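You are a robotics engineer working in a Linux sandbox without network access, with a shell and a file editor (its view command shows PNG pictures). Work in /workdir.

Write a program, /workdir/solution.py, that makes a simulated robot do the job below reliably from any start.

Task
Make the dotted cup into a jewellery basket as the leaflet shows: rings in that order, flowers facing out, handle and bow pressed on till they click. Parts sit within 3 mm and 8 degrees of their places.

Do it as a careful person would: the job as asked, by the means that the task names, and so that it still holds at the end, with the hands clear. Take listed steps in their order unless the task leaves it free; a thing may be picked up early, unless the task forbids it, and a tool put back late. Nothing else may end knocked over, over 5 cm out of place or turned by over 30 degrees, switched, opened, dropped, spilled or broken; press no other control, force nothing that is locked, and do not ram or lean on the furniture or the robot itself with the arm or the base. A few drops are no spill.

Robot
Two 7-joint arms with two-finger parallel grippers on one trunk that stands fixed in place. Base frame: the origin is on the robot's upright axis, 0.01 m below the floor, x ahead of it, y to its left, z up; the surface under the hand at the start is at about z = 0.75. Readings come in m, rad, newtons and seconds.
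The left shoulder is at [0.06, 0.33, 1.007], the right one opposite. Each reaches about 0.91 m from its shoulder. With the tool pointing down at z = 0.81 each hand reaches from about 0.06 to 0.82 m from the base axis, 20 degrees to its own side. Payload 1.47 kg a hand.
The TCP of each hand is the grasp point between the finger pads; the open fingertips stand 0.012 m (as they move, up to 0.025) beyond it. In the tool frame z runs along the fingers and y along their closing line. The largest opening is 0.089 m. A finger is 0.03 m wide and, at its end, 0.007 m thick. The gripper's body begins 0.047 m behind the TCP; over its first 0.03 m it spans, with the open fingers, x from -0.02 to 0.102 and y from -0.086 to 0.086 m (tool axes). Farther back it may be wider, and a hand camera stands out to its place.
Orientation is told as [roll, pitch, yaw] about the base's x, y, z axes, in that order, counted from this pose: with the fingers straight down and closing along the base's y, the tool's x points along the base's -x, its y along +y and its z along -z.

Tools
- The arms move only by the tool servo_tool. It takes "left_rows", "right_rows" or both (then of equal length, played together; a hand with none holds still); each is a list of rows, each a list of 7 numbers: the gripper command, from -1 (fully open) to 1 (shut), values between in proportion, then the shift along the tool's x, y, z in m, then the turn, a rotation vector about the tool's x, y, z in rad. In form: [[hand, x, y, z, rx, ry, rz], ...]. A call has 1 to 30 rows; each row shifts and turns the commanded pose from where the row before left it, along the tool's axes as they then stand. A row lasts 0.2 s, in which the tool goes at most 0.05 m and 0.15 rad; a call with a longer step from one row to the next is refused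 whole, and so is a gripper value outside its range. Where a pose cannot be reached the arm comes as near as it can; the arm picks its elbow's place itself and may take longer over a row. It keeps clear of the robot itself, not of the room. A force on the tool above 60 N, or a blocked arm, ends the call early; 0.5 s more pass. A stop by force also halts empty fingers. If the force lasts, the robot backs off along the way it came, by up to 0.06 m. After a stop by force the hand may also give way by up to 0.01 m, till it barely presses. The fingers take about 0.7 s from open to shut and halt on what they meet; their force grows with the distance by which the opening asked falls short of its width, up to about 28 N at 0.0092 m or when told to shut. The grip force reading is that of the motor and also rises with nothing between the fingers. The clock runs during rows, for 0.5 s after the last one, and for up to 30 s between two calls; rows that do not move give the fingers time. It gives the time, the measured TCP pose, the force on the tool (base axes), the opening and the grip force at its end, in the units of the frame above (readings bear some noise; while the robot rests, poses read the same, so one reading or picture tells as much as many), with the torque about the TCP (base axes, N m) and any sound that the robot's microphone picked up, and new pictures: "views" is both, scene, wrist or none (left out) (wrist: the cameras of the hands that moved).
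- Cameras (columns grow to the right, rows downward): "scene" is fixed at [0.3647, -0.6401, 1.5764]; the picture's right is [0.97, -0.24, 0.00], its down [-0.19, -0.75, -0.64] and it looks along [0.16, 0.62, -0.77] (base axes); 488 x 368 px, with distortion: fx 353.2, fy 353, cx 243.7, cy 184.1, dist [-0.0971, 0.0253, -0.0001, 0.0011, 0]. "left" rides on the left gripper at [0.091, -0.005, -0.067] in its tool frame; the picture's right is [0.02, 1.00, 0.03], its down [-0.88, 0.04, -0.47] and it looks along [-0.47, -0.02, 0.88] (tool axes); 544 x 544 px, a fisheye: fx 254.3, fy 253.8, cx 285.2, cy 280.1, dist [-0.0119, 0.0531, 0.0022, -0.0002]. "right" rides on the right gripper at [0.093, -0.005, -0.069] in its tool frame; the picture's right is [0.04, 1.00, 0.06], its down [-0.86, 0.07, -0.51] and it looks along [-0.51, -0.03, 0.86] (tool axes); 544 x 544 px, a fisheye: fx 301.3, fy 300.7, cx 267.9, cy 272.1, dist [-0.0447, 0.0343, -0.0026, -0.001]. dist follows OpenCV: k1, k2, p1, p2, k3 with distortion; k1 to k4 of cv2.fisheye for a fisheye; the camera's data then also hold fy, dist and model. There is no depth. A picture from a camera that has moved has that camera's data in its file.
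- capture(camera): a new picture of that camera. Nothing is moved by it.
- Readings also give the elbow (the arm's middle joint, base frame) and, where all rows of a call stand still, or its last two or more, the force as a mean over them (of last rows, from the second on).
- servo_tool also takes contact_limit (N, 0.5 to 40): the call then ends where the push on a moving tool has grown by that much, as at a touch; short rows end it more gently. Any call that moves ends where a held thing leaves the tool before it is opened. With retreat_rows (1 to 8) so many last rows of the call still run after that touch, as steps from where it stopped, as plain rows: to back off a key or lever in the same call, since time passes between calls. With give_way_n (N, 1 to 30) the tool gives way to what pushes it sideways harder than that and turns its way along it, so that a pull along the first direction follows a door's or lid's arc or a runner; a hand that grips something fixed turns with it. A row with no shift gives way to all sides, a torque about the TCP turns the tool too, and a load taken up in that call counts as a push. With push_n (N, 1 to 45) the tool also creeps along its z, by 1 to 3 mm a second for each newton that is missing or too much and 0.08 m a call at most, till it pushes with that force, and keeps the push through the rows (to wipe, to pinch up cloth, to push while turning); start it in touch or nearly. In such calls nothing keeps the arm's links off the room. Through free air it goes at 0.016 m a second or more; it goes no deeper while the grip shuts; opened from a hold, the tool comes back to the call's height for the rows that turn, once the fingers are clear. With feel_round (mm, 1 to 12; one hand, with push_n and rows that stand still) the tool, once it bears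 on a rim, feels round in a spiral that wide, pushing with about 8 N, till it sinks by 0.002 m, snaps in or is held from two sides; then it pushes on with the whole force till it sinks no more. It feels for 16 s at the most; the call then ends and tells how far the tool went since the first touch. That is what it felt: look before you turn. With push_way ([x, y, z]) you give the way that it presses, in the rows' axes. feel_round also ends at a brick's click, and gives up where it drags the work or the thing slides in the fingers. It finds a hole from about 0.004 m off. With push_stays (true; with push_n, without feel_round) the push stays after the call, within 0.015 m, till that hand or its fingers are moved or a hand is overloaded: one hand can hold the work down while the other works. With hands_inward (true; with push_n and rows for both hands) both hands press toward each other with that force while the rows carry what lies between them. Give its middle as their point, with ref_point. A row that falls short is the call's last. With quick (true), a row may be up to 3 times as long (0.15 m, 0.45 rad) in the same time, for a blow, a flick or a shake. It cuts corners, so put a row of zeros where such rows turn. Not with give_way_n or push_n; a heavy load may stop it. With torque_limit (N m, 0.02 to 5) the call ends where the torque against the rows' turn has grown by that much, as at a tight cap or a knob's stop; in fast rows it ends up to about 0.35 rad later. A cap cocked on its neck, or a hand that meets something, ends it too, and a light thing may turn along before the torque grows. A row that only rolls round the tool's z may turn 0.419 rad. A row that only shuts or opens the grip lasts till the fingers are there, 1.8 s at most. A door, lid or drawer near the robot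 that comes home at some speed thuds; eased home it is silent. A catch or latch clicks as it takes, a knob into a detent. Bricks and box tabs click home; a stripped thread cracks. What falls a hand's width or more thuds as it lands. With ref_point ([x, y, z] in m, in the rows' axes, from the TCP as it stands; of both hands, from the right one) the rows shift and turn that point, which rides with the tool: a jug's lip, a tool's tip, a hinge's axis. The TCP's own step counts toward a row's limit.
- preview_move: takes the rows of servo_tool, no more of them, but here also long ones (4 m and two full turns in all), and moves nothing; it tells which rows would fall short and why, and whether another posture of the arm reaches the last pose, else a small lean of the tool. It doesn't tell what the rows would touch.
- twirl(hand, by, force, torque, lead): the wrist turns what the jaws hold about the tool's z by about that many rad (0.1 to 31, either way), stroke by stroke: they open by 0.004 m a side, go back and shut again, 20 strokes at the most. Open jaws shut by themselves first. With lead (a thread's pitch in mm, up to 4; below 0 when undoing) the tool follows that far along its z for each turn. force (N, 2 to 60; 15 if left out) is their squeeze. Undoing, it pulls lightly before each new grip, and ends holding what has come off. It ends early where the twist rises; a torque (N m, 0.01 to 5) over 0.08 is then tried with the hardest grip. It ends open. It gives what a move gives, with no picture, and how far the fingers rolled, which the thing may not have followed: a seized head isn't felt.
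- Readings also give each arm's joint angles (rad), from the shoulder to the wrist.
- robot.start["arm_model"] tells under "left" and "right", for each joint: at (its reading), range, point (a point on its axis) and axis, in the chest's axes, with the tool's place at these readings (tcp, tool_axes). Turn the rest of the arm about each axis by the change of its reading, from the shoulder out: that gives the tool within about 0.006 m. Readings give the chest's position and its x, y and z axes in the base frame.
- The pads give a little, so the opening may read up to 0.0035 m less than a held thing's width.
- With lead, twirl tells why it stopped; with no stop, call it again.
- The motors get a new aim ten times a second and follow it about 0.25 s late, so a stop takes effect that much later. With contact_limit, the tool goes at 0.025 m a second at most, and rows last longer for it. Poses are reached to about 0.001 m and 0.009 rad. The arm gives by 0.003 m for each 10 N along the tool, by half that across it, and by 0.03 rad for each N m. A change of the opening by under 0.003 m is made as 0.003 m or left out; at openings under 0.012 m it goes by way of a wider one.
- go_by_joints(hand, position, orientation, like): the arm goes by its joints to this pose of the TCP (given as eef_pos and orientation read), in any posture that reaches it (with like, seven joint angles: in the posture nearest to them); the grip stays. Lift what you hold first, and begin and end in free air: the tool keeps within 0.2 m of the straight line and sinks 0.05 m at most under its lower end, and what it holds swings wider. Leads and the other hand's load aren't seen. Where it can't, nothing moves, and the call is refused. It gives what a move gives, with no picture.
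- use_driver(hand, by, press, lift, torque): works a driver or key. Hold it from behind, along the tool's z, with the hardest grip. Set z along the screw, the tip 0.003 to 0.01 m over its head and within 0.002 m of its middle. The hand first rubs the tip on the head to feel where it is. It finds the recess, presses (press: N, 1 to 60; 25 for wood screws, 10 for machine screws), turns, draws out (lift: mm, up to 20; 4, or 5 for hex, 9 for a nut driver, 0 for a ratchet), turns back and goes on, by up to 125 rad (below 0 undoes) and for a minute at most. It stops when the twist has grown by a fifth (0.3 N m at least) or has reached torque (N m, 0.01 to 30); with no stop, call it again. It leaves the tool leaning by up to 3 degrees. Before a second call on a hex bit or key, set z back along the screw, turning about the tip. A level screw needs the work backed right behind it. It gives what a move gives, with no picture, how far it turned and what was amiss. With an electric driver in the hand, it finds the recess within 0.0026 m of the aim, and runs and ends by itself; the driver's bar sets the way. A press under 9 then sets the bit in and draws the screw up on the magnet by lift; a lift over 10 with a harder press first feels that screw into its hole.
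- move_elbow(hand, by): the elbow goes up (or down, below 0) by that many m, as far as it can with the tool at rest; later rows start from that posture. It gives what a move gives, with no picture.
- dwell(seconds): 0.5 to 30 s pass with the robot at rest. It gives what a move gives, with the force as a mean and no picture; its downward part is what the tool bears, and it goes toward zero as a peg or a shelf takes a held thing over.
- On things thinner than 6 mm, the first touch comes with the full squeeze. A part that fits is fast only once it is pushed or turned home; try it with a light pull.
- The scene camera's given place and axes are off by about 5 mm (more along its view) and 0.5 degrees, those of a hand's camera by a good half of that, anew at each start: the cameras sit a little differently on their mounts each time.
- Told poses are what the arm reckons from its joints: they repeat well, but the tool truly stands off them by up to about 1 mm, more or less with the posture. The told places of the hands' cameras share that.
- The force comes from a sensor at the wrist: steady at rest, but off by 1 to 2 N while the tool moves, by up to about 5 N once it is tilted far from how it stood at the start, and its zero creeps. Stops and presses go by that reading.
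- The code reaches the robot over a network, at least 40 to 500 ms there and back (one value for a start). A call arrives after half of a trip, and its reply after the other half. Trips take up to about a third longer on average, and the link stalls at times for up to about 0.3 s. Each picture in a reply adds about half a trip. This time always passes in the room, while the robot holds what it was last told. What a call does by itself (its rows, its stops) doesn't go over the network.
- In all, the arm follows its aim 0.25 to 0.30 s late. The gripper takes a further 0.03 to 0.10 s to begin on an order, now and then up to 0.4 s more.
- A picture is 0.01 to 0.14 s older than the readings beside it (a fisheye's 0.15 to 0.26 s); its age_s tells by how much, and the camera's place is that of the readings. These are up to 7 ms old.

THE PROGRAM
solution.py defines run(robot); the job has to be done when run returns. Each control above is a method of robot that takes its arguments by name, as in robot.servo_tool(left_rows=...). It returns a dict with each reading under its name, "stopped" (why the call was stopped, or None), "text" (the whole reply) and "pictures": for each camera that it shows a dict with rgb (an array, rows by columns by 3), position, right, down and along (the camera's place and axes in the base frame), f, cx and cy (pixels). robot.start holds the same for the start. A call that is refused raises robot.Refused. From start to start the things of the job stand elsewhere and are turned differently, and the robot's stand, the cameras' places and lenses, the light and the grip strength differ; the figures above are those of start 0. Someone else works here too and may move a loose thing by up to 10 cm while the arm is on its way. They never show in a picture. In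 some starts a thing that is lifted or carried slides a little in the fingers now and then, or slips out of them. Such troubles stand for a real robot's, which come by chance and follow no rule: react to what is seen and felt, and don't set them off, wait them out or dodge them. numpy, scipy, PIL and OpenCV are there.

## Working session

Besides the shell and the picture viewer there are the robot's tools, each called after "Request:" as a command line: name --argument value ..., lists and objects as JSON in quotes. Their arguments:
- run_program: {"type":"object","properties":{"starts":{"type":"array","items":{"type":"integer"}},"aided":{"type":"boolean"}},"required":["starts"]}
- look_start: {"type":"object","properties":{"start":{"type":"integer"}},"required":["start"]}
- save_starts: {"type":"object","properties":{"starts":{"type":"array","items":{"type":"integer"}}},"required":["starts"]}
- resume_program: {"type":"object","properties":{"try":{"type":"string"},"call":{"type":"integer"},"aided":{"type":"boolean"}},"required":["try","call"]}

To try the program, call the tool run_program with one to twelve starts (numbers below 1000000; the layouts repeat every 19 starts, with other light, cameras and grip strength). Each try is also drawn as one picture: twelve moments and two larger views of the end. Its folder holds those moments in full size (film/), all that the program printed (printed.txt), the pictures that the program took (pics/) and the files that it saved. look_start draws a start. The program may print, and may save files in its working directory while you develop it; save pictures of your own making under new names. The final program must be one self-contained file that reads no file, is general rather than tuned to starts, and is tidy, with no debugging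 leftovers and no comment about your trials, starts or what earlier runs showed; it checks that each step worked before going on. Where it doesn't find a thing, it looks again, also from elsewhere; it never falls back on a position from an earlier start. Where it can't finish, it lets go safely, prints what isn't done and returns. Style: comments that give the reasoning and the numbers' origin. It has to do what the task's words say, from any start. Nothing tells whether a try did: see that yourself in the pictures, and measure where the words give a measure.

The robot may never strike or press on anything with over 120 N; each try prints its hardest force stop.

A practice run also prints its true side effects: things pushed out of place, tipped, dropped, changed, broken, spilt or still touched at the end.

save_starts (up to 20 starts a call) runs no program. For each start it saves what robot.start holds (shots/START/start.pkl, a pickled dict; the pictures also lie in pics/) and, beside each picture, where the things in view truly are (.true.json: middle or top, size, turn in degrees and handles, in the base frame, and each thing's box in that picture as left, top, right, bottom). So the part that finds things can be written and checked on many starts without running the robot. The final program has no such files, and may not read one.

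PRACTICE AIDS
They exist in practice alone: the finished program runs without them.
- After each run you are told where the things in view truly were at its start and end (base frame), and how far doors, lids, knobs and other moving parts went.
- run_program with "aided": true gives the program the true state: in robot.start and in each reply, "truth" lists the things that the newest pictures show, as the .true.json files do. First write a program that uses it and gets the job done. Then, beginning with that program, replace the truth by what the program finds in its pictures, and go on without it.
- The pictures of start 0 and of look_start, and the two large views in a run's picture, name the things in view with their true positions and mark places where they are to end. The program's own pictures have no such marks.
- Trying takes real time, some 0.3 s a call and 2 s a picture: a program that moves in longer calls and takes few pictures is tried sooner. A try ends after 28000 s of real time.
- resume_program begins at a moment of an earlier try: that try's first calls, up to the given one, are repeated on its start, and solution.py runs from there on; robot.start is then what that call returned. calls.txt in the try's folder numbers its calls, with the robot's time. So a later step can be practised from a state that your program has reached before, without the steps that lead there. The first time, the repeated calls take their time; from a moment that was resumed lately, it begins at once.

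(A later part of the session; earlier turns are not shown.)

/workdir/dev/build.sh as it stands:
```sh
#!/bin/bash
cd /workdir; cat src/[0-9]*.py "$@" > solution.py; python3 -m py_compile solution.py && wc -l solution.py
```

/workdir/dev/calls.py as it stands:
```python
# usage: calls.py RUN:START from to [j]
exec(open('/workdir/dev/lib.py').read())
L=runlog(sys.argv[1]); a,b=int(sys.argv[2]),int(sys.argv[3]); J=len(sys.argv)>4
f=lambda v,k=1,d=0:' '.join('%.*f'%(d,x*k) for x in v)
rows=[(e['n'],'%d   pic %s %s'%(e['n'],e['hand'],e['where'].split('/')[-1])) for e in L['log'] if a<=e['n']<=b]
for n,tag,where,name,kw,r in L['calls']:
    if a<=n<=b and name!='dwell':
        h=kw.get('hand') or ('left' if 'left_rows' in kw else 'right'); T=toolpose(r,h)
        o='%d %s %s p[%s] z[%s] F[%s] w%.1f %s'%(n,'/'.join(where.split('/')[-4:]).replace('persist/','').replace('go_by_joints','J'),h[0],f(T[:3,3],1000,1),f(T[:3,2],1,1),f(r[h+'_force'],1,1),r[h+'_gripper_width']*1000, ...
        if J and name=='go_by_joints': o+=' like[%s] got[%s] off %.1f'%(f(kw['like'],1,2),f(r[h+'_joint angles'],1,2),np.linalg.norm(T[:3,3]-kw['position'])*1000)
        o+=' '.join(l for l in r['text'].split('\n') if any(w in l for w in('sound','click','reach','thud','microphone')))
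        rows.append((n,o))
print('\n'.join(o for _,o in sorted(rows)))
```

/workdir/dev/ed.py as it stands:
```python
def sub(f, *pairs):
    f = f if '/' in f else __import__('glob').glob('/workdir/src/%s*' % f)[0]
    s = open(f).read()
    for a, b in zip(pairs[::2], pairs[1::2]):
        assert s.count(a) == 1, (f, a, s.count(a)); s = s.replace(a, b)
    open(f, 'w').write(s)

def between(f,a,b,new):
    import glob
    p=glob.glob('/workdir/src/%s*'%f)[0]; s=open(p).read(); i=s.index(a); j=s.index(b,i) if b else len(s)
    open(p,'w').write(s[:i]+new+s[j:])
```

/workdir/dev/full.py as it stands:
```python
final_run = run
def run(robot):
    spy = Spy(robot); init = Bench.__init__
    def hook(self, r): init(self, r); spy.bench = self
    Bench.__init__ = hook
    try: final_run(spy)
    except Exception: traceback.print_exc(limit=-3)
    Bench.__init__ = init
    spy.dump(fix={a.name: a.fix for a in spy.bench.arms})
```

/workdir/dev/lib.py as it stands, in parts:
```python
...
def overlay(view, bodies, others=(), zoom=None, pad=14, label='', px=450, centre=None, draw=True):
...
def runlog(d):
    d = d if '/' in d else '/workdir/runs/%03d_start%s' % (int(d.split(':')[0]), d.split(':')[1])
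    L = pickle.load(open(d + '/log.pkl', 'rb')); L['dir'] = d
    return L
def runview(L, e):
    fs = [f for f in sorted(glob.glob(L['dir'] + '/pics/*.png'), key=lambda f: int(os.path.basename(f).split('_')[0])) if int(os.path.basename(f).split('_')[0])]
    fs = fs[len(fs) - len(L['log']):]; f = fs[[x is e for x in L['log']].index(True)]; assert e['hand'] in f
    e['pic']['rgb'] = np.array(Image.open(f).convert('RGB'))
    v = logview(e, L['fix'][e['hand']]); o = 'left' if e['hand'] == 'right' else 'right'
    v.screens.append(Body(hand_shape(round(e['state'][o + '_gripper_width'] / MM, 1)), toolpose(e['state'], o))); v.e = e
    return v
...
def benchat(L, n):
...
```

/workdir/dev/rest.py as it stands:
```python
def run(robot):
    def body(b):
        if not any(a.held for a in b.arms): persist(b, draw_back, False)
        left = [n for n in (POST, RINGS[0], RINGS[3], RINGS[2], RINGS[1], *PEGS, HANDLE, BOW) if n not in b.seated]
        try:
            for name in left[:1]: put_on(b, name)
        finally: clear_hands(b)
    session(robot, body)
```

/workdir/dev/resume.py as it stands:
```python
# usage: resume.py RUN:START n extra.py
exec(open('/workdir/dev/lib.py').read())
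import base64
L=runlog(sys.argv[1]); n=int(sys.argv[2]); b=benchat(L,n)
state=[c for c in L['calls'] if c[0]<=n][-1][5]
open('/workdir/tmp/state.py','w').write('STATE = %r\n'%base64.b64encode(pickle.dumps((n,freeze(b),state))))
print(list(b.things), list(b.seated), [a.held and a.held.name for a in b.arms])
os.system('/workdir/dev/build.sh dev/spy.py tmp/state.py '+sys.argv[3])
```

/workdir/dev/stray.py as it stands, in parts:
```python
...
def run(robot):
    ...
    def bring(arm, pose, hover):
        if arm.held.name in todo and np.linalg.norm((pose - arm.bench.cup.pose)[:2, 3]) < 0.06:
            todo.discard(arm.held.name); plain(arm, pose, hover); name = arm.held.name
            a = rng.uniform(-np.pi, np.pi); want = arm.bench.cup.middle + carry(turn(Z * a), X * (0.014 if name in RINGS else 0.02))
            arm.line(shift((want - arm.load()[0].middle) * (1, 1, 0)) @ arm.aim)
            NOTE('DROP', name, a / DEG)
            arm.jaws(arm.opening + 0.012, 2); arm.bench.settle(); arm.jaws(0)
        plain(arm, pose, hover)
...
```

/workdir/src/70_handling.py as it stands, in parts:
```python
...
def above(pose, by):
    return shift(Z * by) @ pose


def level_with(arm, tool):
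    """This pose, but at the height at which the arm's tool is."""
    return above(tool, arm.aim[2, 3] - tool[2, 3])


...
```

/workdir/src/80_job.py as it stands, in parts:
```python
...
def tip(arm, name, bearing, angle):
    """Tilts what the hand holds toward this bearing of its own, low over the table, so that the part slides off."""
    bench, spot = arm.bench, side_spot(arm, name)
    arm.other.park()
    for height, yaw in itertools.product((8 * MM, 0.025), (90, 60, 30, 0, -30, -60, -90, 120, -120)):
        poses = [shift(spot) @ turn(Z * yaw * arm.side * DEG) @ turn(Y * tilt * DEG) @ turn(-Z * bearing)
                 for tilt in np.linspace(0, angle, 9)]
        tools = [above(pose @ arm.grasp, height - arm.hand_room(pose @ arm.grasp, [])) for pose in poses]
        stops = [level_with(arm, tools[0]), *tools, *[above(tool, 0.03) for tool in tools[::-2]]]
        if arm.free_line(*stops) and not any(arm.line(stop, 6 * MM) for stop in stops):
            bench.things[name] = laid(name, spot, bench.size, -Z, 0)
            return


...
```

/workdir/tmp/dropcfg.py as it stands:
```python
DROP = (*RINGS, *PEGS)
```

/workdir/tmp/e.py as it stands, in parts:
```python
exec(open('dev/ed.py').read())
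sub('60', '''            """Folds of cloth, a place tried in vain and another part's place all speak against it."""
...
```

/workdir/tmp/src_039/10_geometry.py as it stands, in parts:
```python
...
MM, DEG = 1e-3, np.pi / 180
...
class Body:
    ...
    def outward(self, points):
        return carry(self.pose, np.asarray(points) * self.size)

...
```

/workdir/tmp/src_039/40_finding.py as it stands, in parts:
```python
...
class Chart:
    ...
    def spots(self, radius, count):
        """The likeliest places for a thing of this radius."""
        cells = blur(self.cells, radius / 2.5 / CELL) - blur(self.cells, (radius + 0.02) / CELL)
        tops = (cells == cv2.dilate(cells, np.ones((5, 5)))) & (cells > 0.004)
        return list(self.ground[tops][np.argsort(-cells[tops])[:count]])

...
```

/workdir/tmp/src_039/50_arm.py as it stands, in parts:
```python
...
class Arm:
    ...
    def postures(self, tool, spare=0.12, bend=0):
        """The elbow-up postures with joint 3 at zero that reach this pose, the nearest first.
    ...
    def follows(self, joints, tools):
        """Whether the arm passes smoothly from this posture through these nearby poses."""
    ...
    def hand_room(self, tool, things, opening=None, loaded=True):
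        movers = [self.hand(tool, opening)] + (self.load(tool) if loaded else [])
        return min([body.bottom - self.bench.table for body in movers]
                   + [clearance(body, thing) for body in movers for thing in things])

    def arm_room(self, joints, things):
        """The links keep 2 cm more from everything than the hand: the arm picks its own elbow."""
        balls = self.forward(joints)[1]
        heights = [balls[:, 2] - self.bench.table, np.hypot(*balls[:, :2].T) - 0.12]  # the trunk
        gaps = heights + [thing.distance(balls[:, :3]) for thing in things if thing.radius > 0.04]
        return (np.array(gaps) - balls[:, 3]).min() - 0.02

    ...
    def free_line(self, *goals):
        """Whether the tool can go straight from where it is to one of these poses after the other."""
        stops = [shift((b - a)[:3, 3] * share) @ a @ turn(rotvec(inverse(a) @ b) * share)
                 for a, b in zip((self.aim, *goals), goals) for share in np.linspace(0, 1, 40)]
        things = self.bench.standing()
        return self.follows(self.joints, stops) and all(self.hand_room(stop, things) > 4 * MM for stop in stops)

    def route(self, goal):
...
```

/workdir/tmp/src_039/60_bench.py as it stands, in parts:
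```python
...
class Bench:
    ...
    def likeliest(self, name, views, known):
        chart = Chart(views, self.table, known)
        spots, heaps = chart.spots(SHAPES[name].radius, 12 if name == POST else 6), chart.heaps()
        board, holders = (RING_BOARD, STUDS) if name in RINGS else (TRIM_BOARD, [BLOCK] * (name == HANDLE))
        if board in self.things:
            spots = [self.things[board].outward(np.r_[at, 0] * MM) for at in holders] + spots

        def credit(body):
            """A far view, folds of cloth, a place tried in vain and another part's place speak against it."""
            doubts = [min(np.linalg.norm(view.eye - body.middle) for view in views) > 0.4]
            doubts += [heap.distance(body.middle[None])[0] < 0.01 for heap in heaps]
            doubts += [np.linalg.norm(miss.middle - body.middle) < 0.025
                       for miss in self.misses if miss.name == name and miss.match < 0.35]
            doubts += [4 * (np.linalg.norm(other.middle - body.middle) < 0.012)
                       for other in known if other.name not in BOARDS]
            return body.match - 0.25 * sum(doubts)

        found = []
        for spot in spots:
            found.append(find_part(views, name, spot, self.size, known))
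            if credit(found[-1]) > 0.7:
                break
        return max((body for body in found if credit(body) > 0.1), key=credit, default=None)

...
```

```bash
cd /workdir && python3 - <<'E'
exec(open('dev/ed.py').read())
sub('50', '''        return self.follows(self.joints, stops) and all(self.hand_room(stop, things) > 4 * MM for stop in stops)
''', '''        return (self.follows(self.joints, stops) and all(self.hand_room(stop, things) > 4 * MM for stop in stops)
                and all(self.arm_room(q, things) > -5 * MM for goal in goals for q in self.postures(goal, 0.06)[:1]))
''')
sub('80', '''        stops = [level_with(arm, tools[0]), *tools, *[above(tool, 0.03) for tool in tools[::-2]]]
''', '''        stops = ([above(tool, height) for tool in (arm.aim, level_with(arm, tools[0]))] + tools
                 + [above(tool, 0.03) for tool in tools[::-2]])
''', '(8 * MM, 0.025), (90,', '(8 * MM, 0.03), (90,')
E
python3 dev/resume.py 39:333 482 "dev/rest.py"
```

```text
2323 solution.py
['leaflet', 'brink', 'ring board', 'trim board', 'handle', 'bow', 'yellow flower peg', 'white flower peg', 'cup', 'silver ring'] ['ring post', 'gold ring', 'blue stone ring', 'red stone ring'] [None, None]
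```

Request:
resume_program --try "039_start333" --call 482 --aided true

```text
start 333: the program ran to its end; ended at 1046 s after 200 calls; force stops 0; side effects: none; picture: runs/040_start333/film.png
truly, at the start (base frame, m): basket body middle [0.722, 0.083, 0.763], turned -76.0 degrees; ring post middle [0.839, 0.26, 0.767], turned 60.0 degrees; wide gold ring middle [0.737, 0.194, 0.754], turned 77.0 degrees; blue stone ring middle [0.666, 0.199, 0.754], turned -78.0 degrees; red stone ring middle [0.742, 0.264, 0.754], turned -44.0 degrees; wide silver ring middle [0.671, 0.269, 0.754], turned -17.0 degrees; white flower peg middle [0.573, -0.278, 0.746], turned -33.0 degrees; yellow flower peg middle [0.666, -0.138, 0.748], turned 163.0 degrees; arched handle middle [0.748, -0.143, 0.791], turned -91.0 degrees; white bow middle [0.738, -0.256, 0.748], turned -15.0 degrees; trim board middle [0.714, -0.182, 0.751], turned -91.0 degrees
truly, at the end (base frame, m): basket body middle [0.46, 0.0, 0.763], turned -89.0 degrees; ring post middle [0.46, 0.0, 0.767], turned -89.0 degrees; wide gold ring middle [0.46, 0.001, 0.75], turned 35.0 degrees; blue stone ring middle [0.46, 0.0, 0.756], turned -137.0 degrees; red stone ring middle [0.46, 0.001, 0.762], turned -103.0 degrees; wide silver ring middle [0.46, 0.001, 0.768], turned -101.0 degrees; white flower peg middle [0.573, -0.278, 0.746], turned -33.0 degrees; yellow flower peg middle [0.666, -0.138, 0.748], turned 163.0 degrees; arched handle middle [0.748, -0.143, 0.791], turned -91.0 degrees; white bow middle [0.738, -0.256, 0.748], turned -15.0 degrees
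Setback: the silver ring slipped out of the fingers.
1046.3 682 20
```

```bash
cd /workdir && cat runs/040_start333/notes.txt; python3 dev/calls.py 40:333 500 600 | grep -v "pic\|close_ups" | cut -c1-160
```

```text
494: review cup 0.79 [ 0.7  -0.09  0.23] -88.74
494: review ring post 0.9 [-0.33 -0.18  4.15] [-0.09  0.01  0.  ]
494: sits silver ring 0.9 [ 0.42  0.33 -6.  ]
505: review cup 0.79 [-0.08  0.13 -0.16] -88.74
505: review ring post 0.88 [-0.31 -0.16  4.  ] [-0.1  -0.02  0.  ]
505: stray 0.38 0.84
514: locate silver ring 0.68 [0.56 0.06 0.74]
527: inspect silver ring 0.9 [0.56 0.06 0.74]
540: inspect silver ring 0.91 [0.56 0.06 0.74]
546: take silver ring 0.79 [-0.48  0.42 -0.07]
550: take silver ring 0.85 [-0.37  0.45 -0.2 ]
555: SETBACK the silver ring slipped out of the fingers
568: locate silver ring 0.72 [0.67 0.26 0.75]
580: inspect silver ring 0.28 [0.67 0.27 0.75]
628: locate silver ring 0.73 [0.56 0.05 0.74]
641: inspect silver ring 0.92 [0.56 0.06 0.74]
645: take silver ring 0.8 [-0.26  0.32 -0.09]
649: take silver ring 0.86 [-0.34  0.32 -0.22]
656: load silver ring 0.84 [-0.18 -0.2   0.36] 0.0
664: review cup 0.74 [-0.31  0.04 -0.09] -88.88
664: review ring post 0.76 [ 0.26 -0.32  4.98] [-0.05 -0.1   0.  ]
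664: load silver ring 0.74 [ 0.85 -0.48 -1.29] 0.0
664: align silver ring [ -1.65  -0.07 -16.01] 0.03
668: review cup 0.74 [-0.16 -0.05 -0.01] -88.64
668: review ring post 0.77 [-0.01 -0.34  4.78] [ 0.06 -0.14  0.  ]
668: load silver ring 0.77 [0.02 0.03 0.28] 0.0
668: align silver ring [-0.07 -0.24  0.57] 0.0
670: insert silver ring 0.0 False
677: review cup 0.73 [ 0.14  0.18 -0.11] -88.79
677: review ring post 0.83 [ 0.35 -0.35  5.08] [-0.12 -0.25  0.  ]
677: sits silver ring 0.77 [0.87 0.91 0.  ]
541 take/take_hold/narrow/jaws l p[546.2 112.3 832.1] z[0.6 0.2 -0.8] F[0.2 0.2 0.2] w32.6 
542 take_hold/go/travel/J l p[637.2 2.5 864.5] z[0.6 -0.3 -0.7] F[0.1 0.3 0.4] w32.6 
543 take_hold/go/travel/J l p[610.0 -42.8 846.9] z[0.3 -0.4 -0.9] F[0.1 0.3 0.6] w32.6 
544 take_hold/go/travel/J l p[564.1 58.8 804.1] z[0.0 -0.0 -1.0] F[0.3 0.1 0.2] w32.6 
557 draw_back/park/travel/J l p[488.9 246.4 956.7] z[0.0 -0.0 -1.0] F[0.3 0.7 0.9] w0.0 
558 draw_back/park/travel/J l p[329.6 360.6 1000.1] z[0.0 -0.0 -1.0] F[0.1 0.5 0.3] w0.0 
559 draw_back/park/open_up/jaws l p[329.8 360.4 1000.2] z[0.0 0.0 -1.0] F[0.0 0.4 0.3] w89.0 
581 survey/park/travel/J l p[498.5 412.4 967.3] z[0.2 0.4 -0.9] F[0.5 0.6 0.1] w89.0 
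582 survey/park/travel/J l p[329.7 360.6 1000.0] z[0.0 -0.0 -1.0] F[-0.2 0.4 0.5] w89.0 
583 tour/go/travel/J l p[582.6 382.2 955.0] z[0.5 -0.0 -0.9] F[0.2 0.3 0.1] w89.0 
586 tour/go/travel/J l p[577.2 151.9 957.9] z[0.4 -0.0 -0.9] F[0.0 0.2 0.1] w89.0 
589 tour/go/travel/J l p[545.6 164.9 1012.2] z[0.7 0.1 -0.7] F[0.4 0.1 -0.1] w89.0 
590 tour/go/travel/J l p[495.1 152.2 1047.1] z[0.9 -0.0 -0.4] F[0.4 -0.2 0.2] w89.0 
593 tour/go/travel/J l p[475.9 166.6 996.4] z[0.7 0.1 -0.7] F[0.4 0.0 0.4] w89.0 
594 tour/go/travel/J l p[449.3 172.4 951.7] z[0.5 0.0 -0.8] F[0.1 0.7 0.1] w89.0 
597 tour/go/travel/J l p[449.6 432.2 951.7] z[0.5 -0.0 -0.8] F[0.1 0.3 0.2] w89.0 
600 tour/go/travel/J l p[360.3 226.6 971.1] z[0.0 -0.4 -0.9] F[0.3 0.4 0.8] w89.0 
```

```bash
cd /workdir && python3 - <<'E'
exec(open('dev/ed.py').read())
sub('60', '''            spots = [self.things[board].outward(np.r_[at, 0] * MM) for at in holders] + spots
''', '''            spots = [self.things[board].outward(np.r_[at, 0] * MM) for at in holders] + spots
        if name in self.things:
            spots.sort(key=lambda spot: np.linalg.norm(spot - self.things[name].middle))
''')
E
sed -i 's/X \* (0.014 if name in RINGS else 0.02))/X * rng.uniform(0.016, 0.027))/' dev/stray.py
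sed -i "s/NOTE('DROP', name, a \/ DEG)/arm.line(above(arm.aim, -0.008), contact_limit=2); NOTE('DROP', name, a \/ DEG, np.linalg.norm(want - arm.bench.cup.middle) \/ MM)/" dev/stray.py
cat dev/stray.py; dev/build.sh dev/spy.py dev/full.py tmp/dropcfg.py dev/stray.py
```

```text
spied_run = run
def run(robot):
    global bring, persist
    rng = np.random.default_rng(int(time.time() * 1000) % 2**31); todo = set(DROP); plain = bring; keep = persist
    persist = lambda *a, goes=4: keep(*a, goes=min(goes, 4))
    def bring(arm, pose, hover):
        if arm.held.name in todo and np.linalg.norm((pose - arm.bench.cup.pose)[:2, 3]) < 0.06:
            todo.discard(arm.held.name); plain(arm, pose, hover); name = arm.held.name
            a = rng.uniform(-np.pi, np.pi); want = arm.bench.cup.middle + carry(turn(Z * a), X * rng.uniform(0.016, 0.027))
            arm.line(shift((want - arm.load()[0].middle) * (1, 1, 0)) @ arm.aim)
            arm.line(above(arm.aim, -0.008), contact_limit=2); NOTE('DROP', name, a / DEG, np.linalg.norm(want - arm.bench.cup.middle) / MM)
            arm.jaws(arm.opening + 0.012, 2); arm.bench.settle(); arm.jaws(0)
        plain(arm, pose, hover)
    try: spied_run(robot)
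    finally: bring, persist = plain, keep
2341 solution.py
```

Request:
run_program --starts '[344,346,347,356]' --aided true

```text
start 344: the program ran to its end; ended at 2599 s after 1450 calls; force stops 0; side effects: none; picture: runs/041_start344/film.png
truly, at the start (base frame, m): basket body middle [0.689, -0.093, 0.758], turned -87.0 degrees; ring post middle [0.755, 0.164, 0.762], turned 15.0 degrees; wide gold ring middle [0.703, 0.149, 0.749], turned -80.0 degrees; blue stone ring middle [0.634, 0.157, 0.749], turned -80.0 degrees; red stone ring middle [0.695, 0.079, 0.749], turned 132.0 degrees; wide silver ring middle [0.625, 0.088, 0.749], turned 138.0 degrees; white flower peg middle [0.512, -0.332, 0.743], turned 125.0 degrees; yellow flower peg middle [0.599, -0.365, 0.743], turned -126.0 degrees; arched handle middle [0.664, -0.267, 0.786], turned -112.0 degrees; white bow middle [0.671, -0.338, 0.743], turned 166.0 degrees; ring board middle [0.713, 0.148, 0.742], turned -97.0 degrees; trim board middle [0.624, -0.293, 0.746], turned -112.0 degrees
truly, at the end (base frame, m): basket body middle [0.451, 0.242, 0.758], turned -150.0 degrees; ring post middle [0.451, 0.242, 0.762], turned 92.0 degrees; wide gold ring middle [0.45, 0.241, 0.745], turned -87.0 degrees; blue stone ring middle [0.45, 0.263, 0.745], turned -176.0 degrees; red stone ring middle [0.695, 0.079, 0.749], turned 132.0 degrees; wide silver ring middle [0.625, 0.088, 0.749], turned 138.0 degrees; white flower peg middle [0.512, -0.332, 0.743], turned 125.0 degrees; yellow flower peg middle [0.599, -0.365, 0.743], turned -126.0 degrees; arched handle middle [0.664, -0.267, 0.786], turned -112.0 degrees; white bow middle [0.671, -0.338, 0.743], turned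 166.0 degrees; trim board middle [0.624, -0.293, 0.746], turned -112.0 degrees
Setback: the gold ring slipped out of the fingers.
Setback: the blue stone ring slipped out of the fingers.
Setback: the cup slipped out of the fingers.
Setback: the blue stone ring is nowhere to be seen.
Setback: the blue stone ring is nowhere to be seen.
Cannot go on: the blue stone ring is nowhere to be seen.
Not in place: silver ring, red stone ring, blue stone ring, white flower peg, yellow flower peg, handle, bow.

start 346: the program ran to its end; ended at 2293 s after 1328 calls; force stops 0; side effects: none; picture: runs/041_start346/film.png
truly, at the start (base frame, m): basket body middle [0.712, -0.04, 0.776], turned -84.0 degrees; ring post middle [0.688, 0.332, 0.78], turned -58.0 degrees; wide gold ring middle [0.629, 0.25, 0.766], turned -105.0 degrees; blue stone ring middle [0.7, 0.22, 0.766], turned 91.0 degrees; red stone ring middle [0.599, 0.18, 0.766], turned -51.0 degrees; wide silver ring middle [0.668, 0.15, 0.766], turned 160.0 degrees; white flower peg middle [0.427, -0.299, 0.76], turned 2.0 degrees; yellow flower peg middle [0.581, -0.403, 0.76], turned -62.0 degrees; arched handle middle [0.62, -0.263, 0.806], turned -109.0 degrees; white bow middle [0.572, -0.237, 0.76], turned 27.0 degrees; trim board middle [0.578, -0.294, 0.763], turned -109.0 degrees; ring board middle [0.708, 0.215, 0.758], turned -114.0 degrees
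truly, at the end (base frame, m): basket body middle [0.411, 0.002, 0.776], turned -91.0 degrees; ring post middle [0.411, 0.003, 0.78], turned -39.0 degrees; wide gold ring middle [0.412, 0.001, 0.762], turned 174.0 degrees; blue stone ring middle [0.41, 0.001, 0.768], turned 18.0 degrees; red stone ring middle [0.4, 0.023, 0.762], turned -105.0 degrees; wide silver ring middle [0.668, 0.15, 0.766], turned 160.0 degrees; white flower peg middle [0.427, -0.299, 0.76], turned 2.0 degrees; yellow flower peg middle [0.581, -0.403, 0.76], turned -62.0 degrees; arched handle middle [0.62, -0.263, 0.806], turned -109.0 degrees; white bow middle [0.572, -0.237, 0.76], turned 27.0 degrees; trim board middle [0.578, -0.294, 0.763], turned -109.0 degrees
Setback: the gold ring slipped out of the fingers.
Setback: the blue stone ring slipped out of the fingers.
Setback: the red stone ring slipped out of the fingers.
Setback: the red stone ring is nowhere to be seen.
Setback: no hand can take the red stone ring as it lies.
Setback: no hand can take the red stone ring as it lies.
Cannot go on: no hand can take the red stone ring as it lies.
Not in place: silver ring, red stone ring, white flower peg, yellow flower peg, handle, bow.

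start 347: the program ran to its end; ended at 1619 s after 929 calls; force stops 0; side effects: none; picture: runs/041_start347/film.png
truly, at the start (base frame, m): basket body middle [0.685, 0.124, 0.757], turned -96.0 degrees; ring post middle [0.812, 0.378, 0.76], turned 45.0 degrees; wide gold ring middle [0.692, 0.336, 0.747], turned 91.0 degrees; blue stone ring middle [0.627, 0.262, 0.747], turned 107.0 degrees; red stone ring middle [0.697, 0.267, 0.747], turned -19.0 degrees; wide silver ring middle [0.622, 0.331, 0.747], turned 176.0 degrees; white flower peg middle [0.513, -0.19, 0.747], turned 16.0 degrees; yellow flower peg middle [0.81, -0.132, 0.742], turned 49.0 degrees; arched handle middle [0.703, -0.161, 0.784], turned -103.0 degrees; white bow middle [0.627, -0.292, 0.742], turned 165.0 degrees; trim board middle [0.667, -0.194, 0.745], turned -103.0 degrees
truly, at the end (base frame, m): basket body middle [0.441, 0.0, 0.757], turned -88.0 degrees; ring post middle [0.44, 0.0, 0.76], turned -40.0 degrees; wide gold ring middle [0.439, 0.001, 0.743], turned 90.0 degrees; blue stone ring middle [0.431, -0.02, 0.743], turned 100.0 degrees; red stone ring middle [0.697, 0.267, 0.747], turned -19.0 degrees; wide silver ring middle [0.622, 0.331, 0.747], turned 176.0 degrees; white flower peg middle [0.513, -0.19, 0.747], turned 16.0 degrees; yellow flower peg middle [0.81, -0.132, 0.742], turned 49.0 degrees; arched handle middle [0.703, -0.161, 0.784], turned -103.0 degrees; white bow middle [0.627, -0.292, 0.742], turned 165.0 degrees
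Setback: the gold ring slipped out of the fingers.
Setback: the blue stone ring slipped out of the fingers.
Setback: no hand can take the blue stone ring as it lies.
Setback: no hand can take the blue stone ring as it lies.
Setback: no hand can take the blue stone ring as it lies.
Cannot go on: no hand can take the blue stone ring as it lies.
Not in place: silver ring, red stone ring, blue stone ring, white flower peg, yellow flower peg, handle, bow.

start 356: the program ran to its end; ended at 705 s after 381 calls; force stops 0; side effects: none; picture: runs/041_start356/film.png
truly, at the start (base frame, m): basket body middle [0.779, -0.019, 0.76], turned -108.0 degrees; ring post middle [0.715, 0.346, 0.763], turned -124.0 degrees; wide gold ring middle [0.681, 0.3, 0.751], turned -104.0 degrees; blue stone ring middle [0.659, 0.237, 0.751], turned -103.0 degrees; red stone ring middle [0.744, 0.278, 0.751], turned 109.0 degrees; wide silver ring middle [0.722, 0.215, 0.751], turned 138.0 degrees; white flower peg middle [0.61, -0.136, 0.751], turned 155.0 degrees; yellow flower peg middle [0.683, -0.34, 0.746], turned -83.0 degrees; arched handle middle [0.709, -0.238, 0.786], turned -89.0 degrees; white bow middle [0.782, -0.299, 0.745], turned 51.0 degrees; white t-shirt middle [0.523, -0.753, 0.763], its own corners (two of the hem, then the upper outer ends) [[0.583, -0.778, 0.737], [0.565, -0.688, 0.737], [0.538, -0.658, 0.737], [0.557, -0.839, 0.737]], the middle of its top edge [0.426, -0.72, 0.737], 20% lying open
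truly, at the end (base frame, m): basket body middle [0.451, 0.001, 0.76], turned -91.0 degrees; ring post middle [0.451, 0.001, 0.763], turned -154.0 degrees; blue stone ring middle [0.659, 0.237, 0.751], turned -103.0 degrees; red stone ring middle [0.744, 0.278, 0.751], turned 109.0 degrees; wide silver ring middle [0.722, 0.215, 0.751], turned 138.0 degrees; white flower peg middle [0.61, -0.136, 0.751], turned 155.0 degrees; yellow flower peg middle [0.683, -0.34, 0.746], turned -83.0 degrees; arched handle middle [0.709, -0.238, 0.786], turned -89.0 degrees; white bow middle [0.782, -0.299, 0.745], turned 51.0 degrees; trim board middle [0.683, -0.276, 0.748], turned -89.0 degrees
Setback: the gold ring slipped out of the fingers.
Setback: no hand can take the gold ring as it lies.
Setback: no hand can take the gold ring as it lies.
Setback: no hand can take the gold ring as it lies.
Cannot go on: no hand can take the gold ring as it lies.
Not in place: gold ring, silver ring, red stone ring, blue stone ring, white flower peg, yellow flower peg, handle, bow.
```

```bash
cd /workdir && for s in 344 346 347 356; do echo == $s; awk '/DROP/{f=1} f' runs/041_start$s/notes.txt | grep -E "DROP|SETBACK|stray|locate|inspect|sits|insert" | cut -c1-90; done
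```

```text
== 344
319: DROP gold ring -53.98 23.76
322: SETBACK the gold ring slipped out of the fingers
338: sits gold ring 0.3 [ 4.2   2.28 -6.  ]
349: stray 5.3 0.94
402: locate gold ring 0.57 [ 0.42 -0.25  0.74]
413: inspect gold ring 0.44 [ 0.42 -0.25  0.74]
462: locate gold ring 0.49 [ 0.55 -0.27  0.75]
472: inspect gold ring 0.45 [ 0.55 -0.26  0.74]
518: locate gold ring 0.55 [ 0.42 -0.25  0.75]
528: inspect gold ring 0.45 [ 0.42 -0.25  0.74]
589: inspect cup 0.79 [0.42 0.   0.76]
600: inspect ring post 0.93 [ 0.41 -0.36  0.76]
630: insert ring post 1.01 False
637: sits ring post 0.89 [-0.13 -0.14 -0.09]
651: locate gold ring 0.6 [0.44 0.62 0.75]
662: inspect gold ring 0.31 [0.45 0.62 0.74]
710: locate gold ring 0.52 [ 0.42 -0.25  0.74]
719: inspect gold ring 0.59 [ 0.42 -0.25  0.74]
757: inspect gold ring 0.83 [ 0.42 -0.22  0.74]
786: insert gold ring 0.0 False
793: sits gold ring 0.94 [-0.26 -1.73  0.  ]
806: inspect blue stone ring 0.92 [0.63 0.16 0.75]
825: DROP blue stone ring 139.29 19.76
828: SETBACK the blue stone ring slipped out of the fingers
844: sits blue stone ring 0.95 [-0.27 -1.45 -6.  ]
855: stray 0.76 0.94
864: locate blue stone ring 0.71 [0.7  0.15 0.75]
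875: inspect blue stone ring 0.31 [0.7  0.15 0.76]
926: locate blue stone ring 0.47 [0.61 0.28 0.75]
936: inspect blue stone ring 0.37 [0.6  0.27 0.75]
984: locate blue stone ring 0.46 [ 0.65 -0.31  0.74]
1000: inspect blue stone ring 0.37 [ 0.65 -0.31  0.74]
1060: SETBACK the cup slipped out of the fingers
1074: locate cup 0.63 [0.46 0.23 0.76]
1085: inspect cup 0.77 [0.45 0.24 0.76]
1095: inspect ring post 0.87 [0.43 0.36 0.76]
1125: insert ring post 0.0 False
1132: sits ring post 0.78 [-0.04  0.15 -0.09]
1181: locate blue stone ring 0.75 [0.63 0.15 0.75]
1192: inspect blue stone ring 0.3 [0.63 0.16 0.76]
1237: locate blue stone ring 0.51 [ 0.55 -0.14  0.74]
1248: inspect blue stone ring 0.38 [ 0.55 -0.15  0.74]
1291: locate blue stone ring 0.47 [0.58 0.04 0.76]
1302: inspect blue stone ring 0.37 [0.57 0.05 0.75]
1302: SETBACK the blue stone ring is nowhere to be seen
1313: locate blue stone ring 0.48 [0.42 0.22 0.75]
1324: inspect blue stone ring 0.43 [0.43 0.23 0.76]
1371: locate blue stone ring 0.45 [ 0.65 -0.31  0.74]
1385: inspect blue stone ring 0.35 [ 0.65 -0.31  0.74]
1437: locate blue stone ring 0.45 [0.59 0.27 0.74]
1448: inspect blue stone ring 0.31 [0.6  0.28 0.75]
1448: SETBACK the blue stone ring is nowhere to be seen
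== 346
275: DROP gold ring 19.41 26.68
278: SETBACK the gold ring slipped out of the fingers
295: sits gold ring 0.23 [-0.68  3.91  6.  ]
304: stray 2.27 0.96
357: locate gold ring 0.87 [ 0.4  -0.22  0.75]
368: inspect gold ring 0.89 [ 0.41 -0.22  0.75]
380: inspect ring post 0.93 [ 0.37 -0.4   0.77]
410: insert ring post 0.0 False
417: sits ring post 0.85 [0.03 0.07 0.13]
440: inspect gold ring 0.92 [ 0.41 -0.22  0.75]
470: insert gold ring 0.0 False
477: sits gold ring 0.72 [-0.63  0.91  6.  ]
489: sits gold ring 0.95 [-1.68 -1.45  0.  ]
500: inspect blue stone ring 0.85 [0.7  0.22 0.77]
522: DROP blue stone ring -49.19 18.41
525: SETBACK the blue stone ring slipped out of the fingers
541: sits blue stone ring 0.89 [-1.56 -1.03 -6.  ]
552: stray 2.46 0.94
607: locate blue stone ring 0.87 [ 0.4  -0.22  0.75]
618: inspect blue stone ring 0.87 [ 0.4  -0.22  0.75]
630: inspect ring post 0.89 [ 0.37 -0.4   0.77]
660: insert ring post 0.91 False
667: sits ring post 0.8 [0.05 0.04 0.16]
680: inspect blue stone ring 0.88 [ 0.4  -0.22  0.75]
710: insert blue stone ring 0.0 False
717: sits blue stone ring 0.71 [-0.66  0.63  0.  ]
730: inspect red stone ring 0.9 [0.6  0.18 0.77]
749: DROP red stone ring 154.04 26.59
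752: SETBACK the red stone ring slipped out of the fingers
768: sits red stone ring 0.87 [-0.05  0.69 -6.  ]
777: stray 0.66 0.94
790: locate red stone ring 0.65 [0.62 0.24 0.77]
802: inspect red stone ring 0.36 [0.63 0.25 0.76]
850: locate red stone ring 0.55 [ 0.52 -0.2   0.78]
861: inspect red stone ring 0.47 [ 0.52 -0.19  0.76]
905: locate red stone ring 0.46 [ 0.56 -0.23  0.77]
915: inspect red stone ring 0.35 [ 0.56 -0.24  0.77]
1003: inspect cup 0.81 [0.41 0.   0.78]
1013: inspect ring post 0.76 [0.43 0.36 0.77]
1046: insert ring post 0.0 False
1053: sits ring post 0.73 [ 0.    0.2  -0.17]
1108: locate red stone ring 0.43 [0.62 0.25 0.77]
1155: locate red stone ring 0.48 [ 0.5  -0.13  0.76]
1167: inspect red stone ring 0.32 [ 0.5  -0.13  0.77]
1218: locate red stone ring 0.51 [ 0.57 -0.41  0.76]
1230: inspect red stone ring 0.42 [ 0.57 -0.41  0.76]
1230: SETBACK the red stone ring is nowhere to be seen
1242: locate red stone ring 0.6 [ 0.52 -0.2   0.77]
1252: inspect red stone ring 0.45 [ 0.52 -0.19  0.77]
1300: locate red stone ring 0.45 [ 0.37 -0.02  0.76]
1312: inspect red stone ring 0.58 [ 0.38 -0.02  0.76]
1312: SETBACK no hand can take the red stone ring as it lies
1326: inspect red stone ring 0.62 [ 0.38 -0.02  0.76]
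1326: SETBACK no hand can take the red stone ring as it lies
== 347
282: DROP gold ring -35.05 18.14
285: SETBACK the gold ring slipped out of the fingers
302: sits gold ring 0.24 [1.49 3.2  0.  ]
312: stray 6.25 0.94
366: locate gold ring 0.83 [ 0.4  -0.27  0.74]
377: inspect gold ring 0.91 [ 0.41 -0.27  0.73]
389: inspect ring post 0.91 [ 0.43 -0.36  0.75]
419: insert ring post 0.0 False
426: sits ring post 0.86 [-0.14 -0.14 -0.03]
475: inspect gold ring 0.88 [ 0.41 -0.27  0.73]
506: insert gold ring 0.0 False
513: sits gold ring 0.93 [-0.61 -0.23  0.  ]
527: inspect blue stone ring 0.9 [0.63 0.26 0.75]
547: DROP blue stone ring -160.62 24.84
550: SETBACK the blue stone ring slipped out of the fingers
565: sits blue stone ring 0.96 [ 0.21  0.33 -6.  ]
576: stray 1.23 0.94
585: locate blue stone ring 0.44 [ 0.57 -0.05  0.74]
632: locate blue stone ring 0.45 [ 0.57 -0.06  0.74]
644: inspect blue stone ring 0.33 [ 0.58 -0.05  0.75]
690: locate blue stone ring 0.45 [0.69 0.34 0.74]
701: inspect blue stone ring 0.3 [0.69 0.33 0.75]
790: inspect cup 0.77 [0.44 0.   0.76]
800: inspect ring post 0.78 [ 0.43 -0.36  0.75]
831: insert ring post 0.0 False
838: sits ring post 0.8 [-0.09 -0.22 -0.13]
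892: locate blue stone ring 0.52 [0.47 0.02 0.75]
901: inspect blue stone ring 0.56 [0.46 0.03 0.74]
901: SETBACK no hand can take the blue stone ring as it lies
914: inspect blue stone ring 0.5 [0.45 0.03 0.74]
914: SETBACK no hand can take the blue stone ring as it lies
927: inspect blue stone ring 0.62 [0.44 0.03 0.74]
927: SETBACK no hand can take the blue stone ring as it lies
== 356
286: DROP gold ring -138.73 19.69
289: SETBACK the gold ring slipped out of the fingers
305: sits gold ring 0.19 [3.58 0.31 6.  ]
316: stray 0.47 0.93
325: locate gold ring 0.67 [0.67 0.25 0.74]
338: inspect gold ring 0.53 [0.66 0.24 0.75]
351: inspect gold ring 0.56 [0.66 0.24 0.75]
351: SETBACK no hand can take the gold ring as it lies
365: inspect gold ring 0.51 [0.66 0.24 0.75]
365: SETBACK no hand can take the gold ring as it lies
379: inspect gold ring 0.56 [0.66 0.23 0.75]
379: SETBACK no hand can take the gold ring as it lies
```

```bash
cd /workdir && cat > dev/e9.py <<'E'
exec(open('/workdir/dev/lib.py').read())
ims=[]
for r,n in [('41:344',855),('41:346',777),('41:347',576),('41:356',316)]:
    L=runlog(r); b=benchat(L,n); es=[e for e in L['log'] if e['n']<=n][-3:]
    ims+=[overlay(runview(L,e),[b.cup],pad=2,px=300,draw=False,label='%s %d'%(r,e['n'])) for e in es]
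for r,n,name in [('41:344',413,'gold ring'),('41:356',351,'gold ring')]:
    L=runlog(r); b=benchat(L,n); es=[e for e in L['log'] if e['n']<=n][-3:]
    ims+=[overlay(runview(L,e),[b.things[name]],pad=30,px=300,draw=False,label='%s %d'%(r,e['n'])) for e in es]
out=Image.new('RGB',(1800,900))
for k,im in enumerate(ims): out.paste(im,(k%6*300,k//6*300))
out.save('tmp/a.png')
E
python3 dev/e9.py; cat src/40_finding.py | sed -n 1,75p
```

```text
# ---------------------------------------------------------------- finding things in pictures

# How each thing may rest: which way is down in its own axes, and after how many degrees of turn
# about the vertical it looks the same again (0: it is round).
RESTS = {CUP: [(-Z, 180)], POST: [(-Z, 0), (X + 0.53 * Z, 360)], HANDLE: [(-Z, 180), (Y, 360)],
         BOW: [(Y, 360), (-Z, 180), (Z, 180), (X, 360)], **dict.fromkeys(RINGS, [(-Z, 0), (X, 180)]),
         **dict.fromkeys(PEGS, [(down, 360) for down in (Y, -Z, -Y, Z, X - Y, -X - Y)])}
COLOURS = {POST: 'blue', HANDLE: 'red', BOW: 'white', WHITE_PEG: 'white', YELLOW_PEG: 'yellow'}
CELL = 3 * MM
GROUND = np.dstack(np.mgrid[0.21:1:CELL, -0.85:0.7:CELL, :1])  # the table top, as far as the arms reach


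def laid(name, spot, size, down, yaw):
    """The thing with its middle over the spot and its lowest point at that level."""
    body = Body(SHAPES[name], turn(Z * yaw * DEG) @ inverse(frame(-down, X if abs(down[0]) < 0.9 else Z)), size, name)
    return body.at(shift(spot - np.r_[body.middle[:2], body.bottom]) @ body.pose)


def resting(name, spot, size):
    """The thing in all its resting poses, turned in steps that move its far end by 4 mm."""
    return [laid(name, spot, size, down, yaw) for down, period in RESTS[name]
            for yaw in np.linspace(0, period, int(period * DEG * SHAPES[name].radius / (4 * MM)) + 1, False)]


def colour_contrast(views, body, others):
    """How well the body's coloured parts stand out in that colour from all around: -1 to 1."""
    colour, skin, contrasts = COLOURS[body.name], body.shape.skin, []
    points = body.outward(skin[(body.shape.colours == colour) & shows_colour(body, skin[:, 1]), 0])
    for view in views:
        own = view.project(points[view.clear(points, body, others)])
        if len(own) > 10:
            gap = 1 + 1.5 * MM * view.focal[0] / np.linalg.norm(body.middle - view.eye)
            around = (own[:, None] + circle(2 * gap, 0, count=6)[:, :2]).reshape(-1, 2)
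            around = around[cKDTree(own).query(around)[0] > gap]
            on, off = view.tinge(colour, own), view.tinge(colour, around)
            contrasts.append(np.tanh((on[:, None] - off) / 0.2).mean())
    return np.mean(contrasts) if contrasts else 0


def weigh(views, body, play, others=(), reaches=(3, 2, 1.5, 1, 1)):
    """Fits the body and notes its match.

    That is the share of its edges that are seen, less if its colour is off or it would be sunk
    in another body. A thing in plain view gets 0.6 to 0.9, a chance likeness seldom over 0.5.
    """
    body.match = fit(views, {body: play}, others, 0.5 * MM, reaches=reaches)[0]
    if body.name in COLOURS and COLOURS[body.name] in body.shape.colours:
        body.match -= 0.5 * max(0.5 - colour_contrast(views, body, others), 0)
    core = body.outward(body.shape.core)
    if any((other.distance(core) < 0).mean() > 0.5 for other in others if other.name):
        body.match -= 0.4
    return body.match


def seek(views, guesses, span, rises, play, others=(), keep=14):
    """The best fit among the guesses, each slid by up to span and raised by each of the rises."""
    pixel = min(np.linalg.norm(guesses[0].middle - view.eye) / view.focal[0] for view in views)
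    steps = np.linspace(-span, span, int(span / pixel) + 1)
    offsets = np.array(list(itertools.product(steps, steps, rises, [1])), np.float32)
    ranked = []
    for guess in guesses:
        score, length = np.zeros(len(offsets)), 20
        for view in views:
            points, pixels, normals, lengths, _ = view.outline(guess)
            if len(points):
                moves = (view.project(points + MM * np.eye(3)[:, None]) - pixels) / MM
                slid = offsets @ np.vstack([moves, pixels[None]]).reshape(4, -1).astype(np.float32)
                grain = view.sample(view.grain, slid.reshape(len(offsets), -1, 2))
                u, v = normals.T
                wanted = np.c_[u * u - v * v, 2 * u * v] * lengths[:, None]
                score += grain.reshape(len(offsets), -1) @ wanted.ravel().astype(np.float32)
                length += lengths.sum()
        slid = guess.at(shift(offsets[score.argmax(), :3]) @ guess.pose)
```

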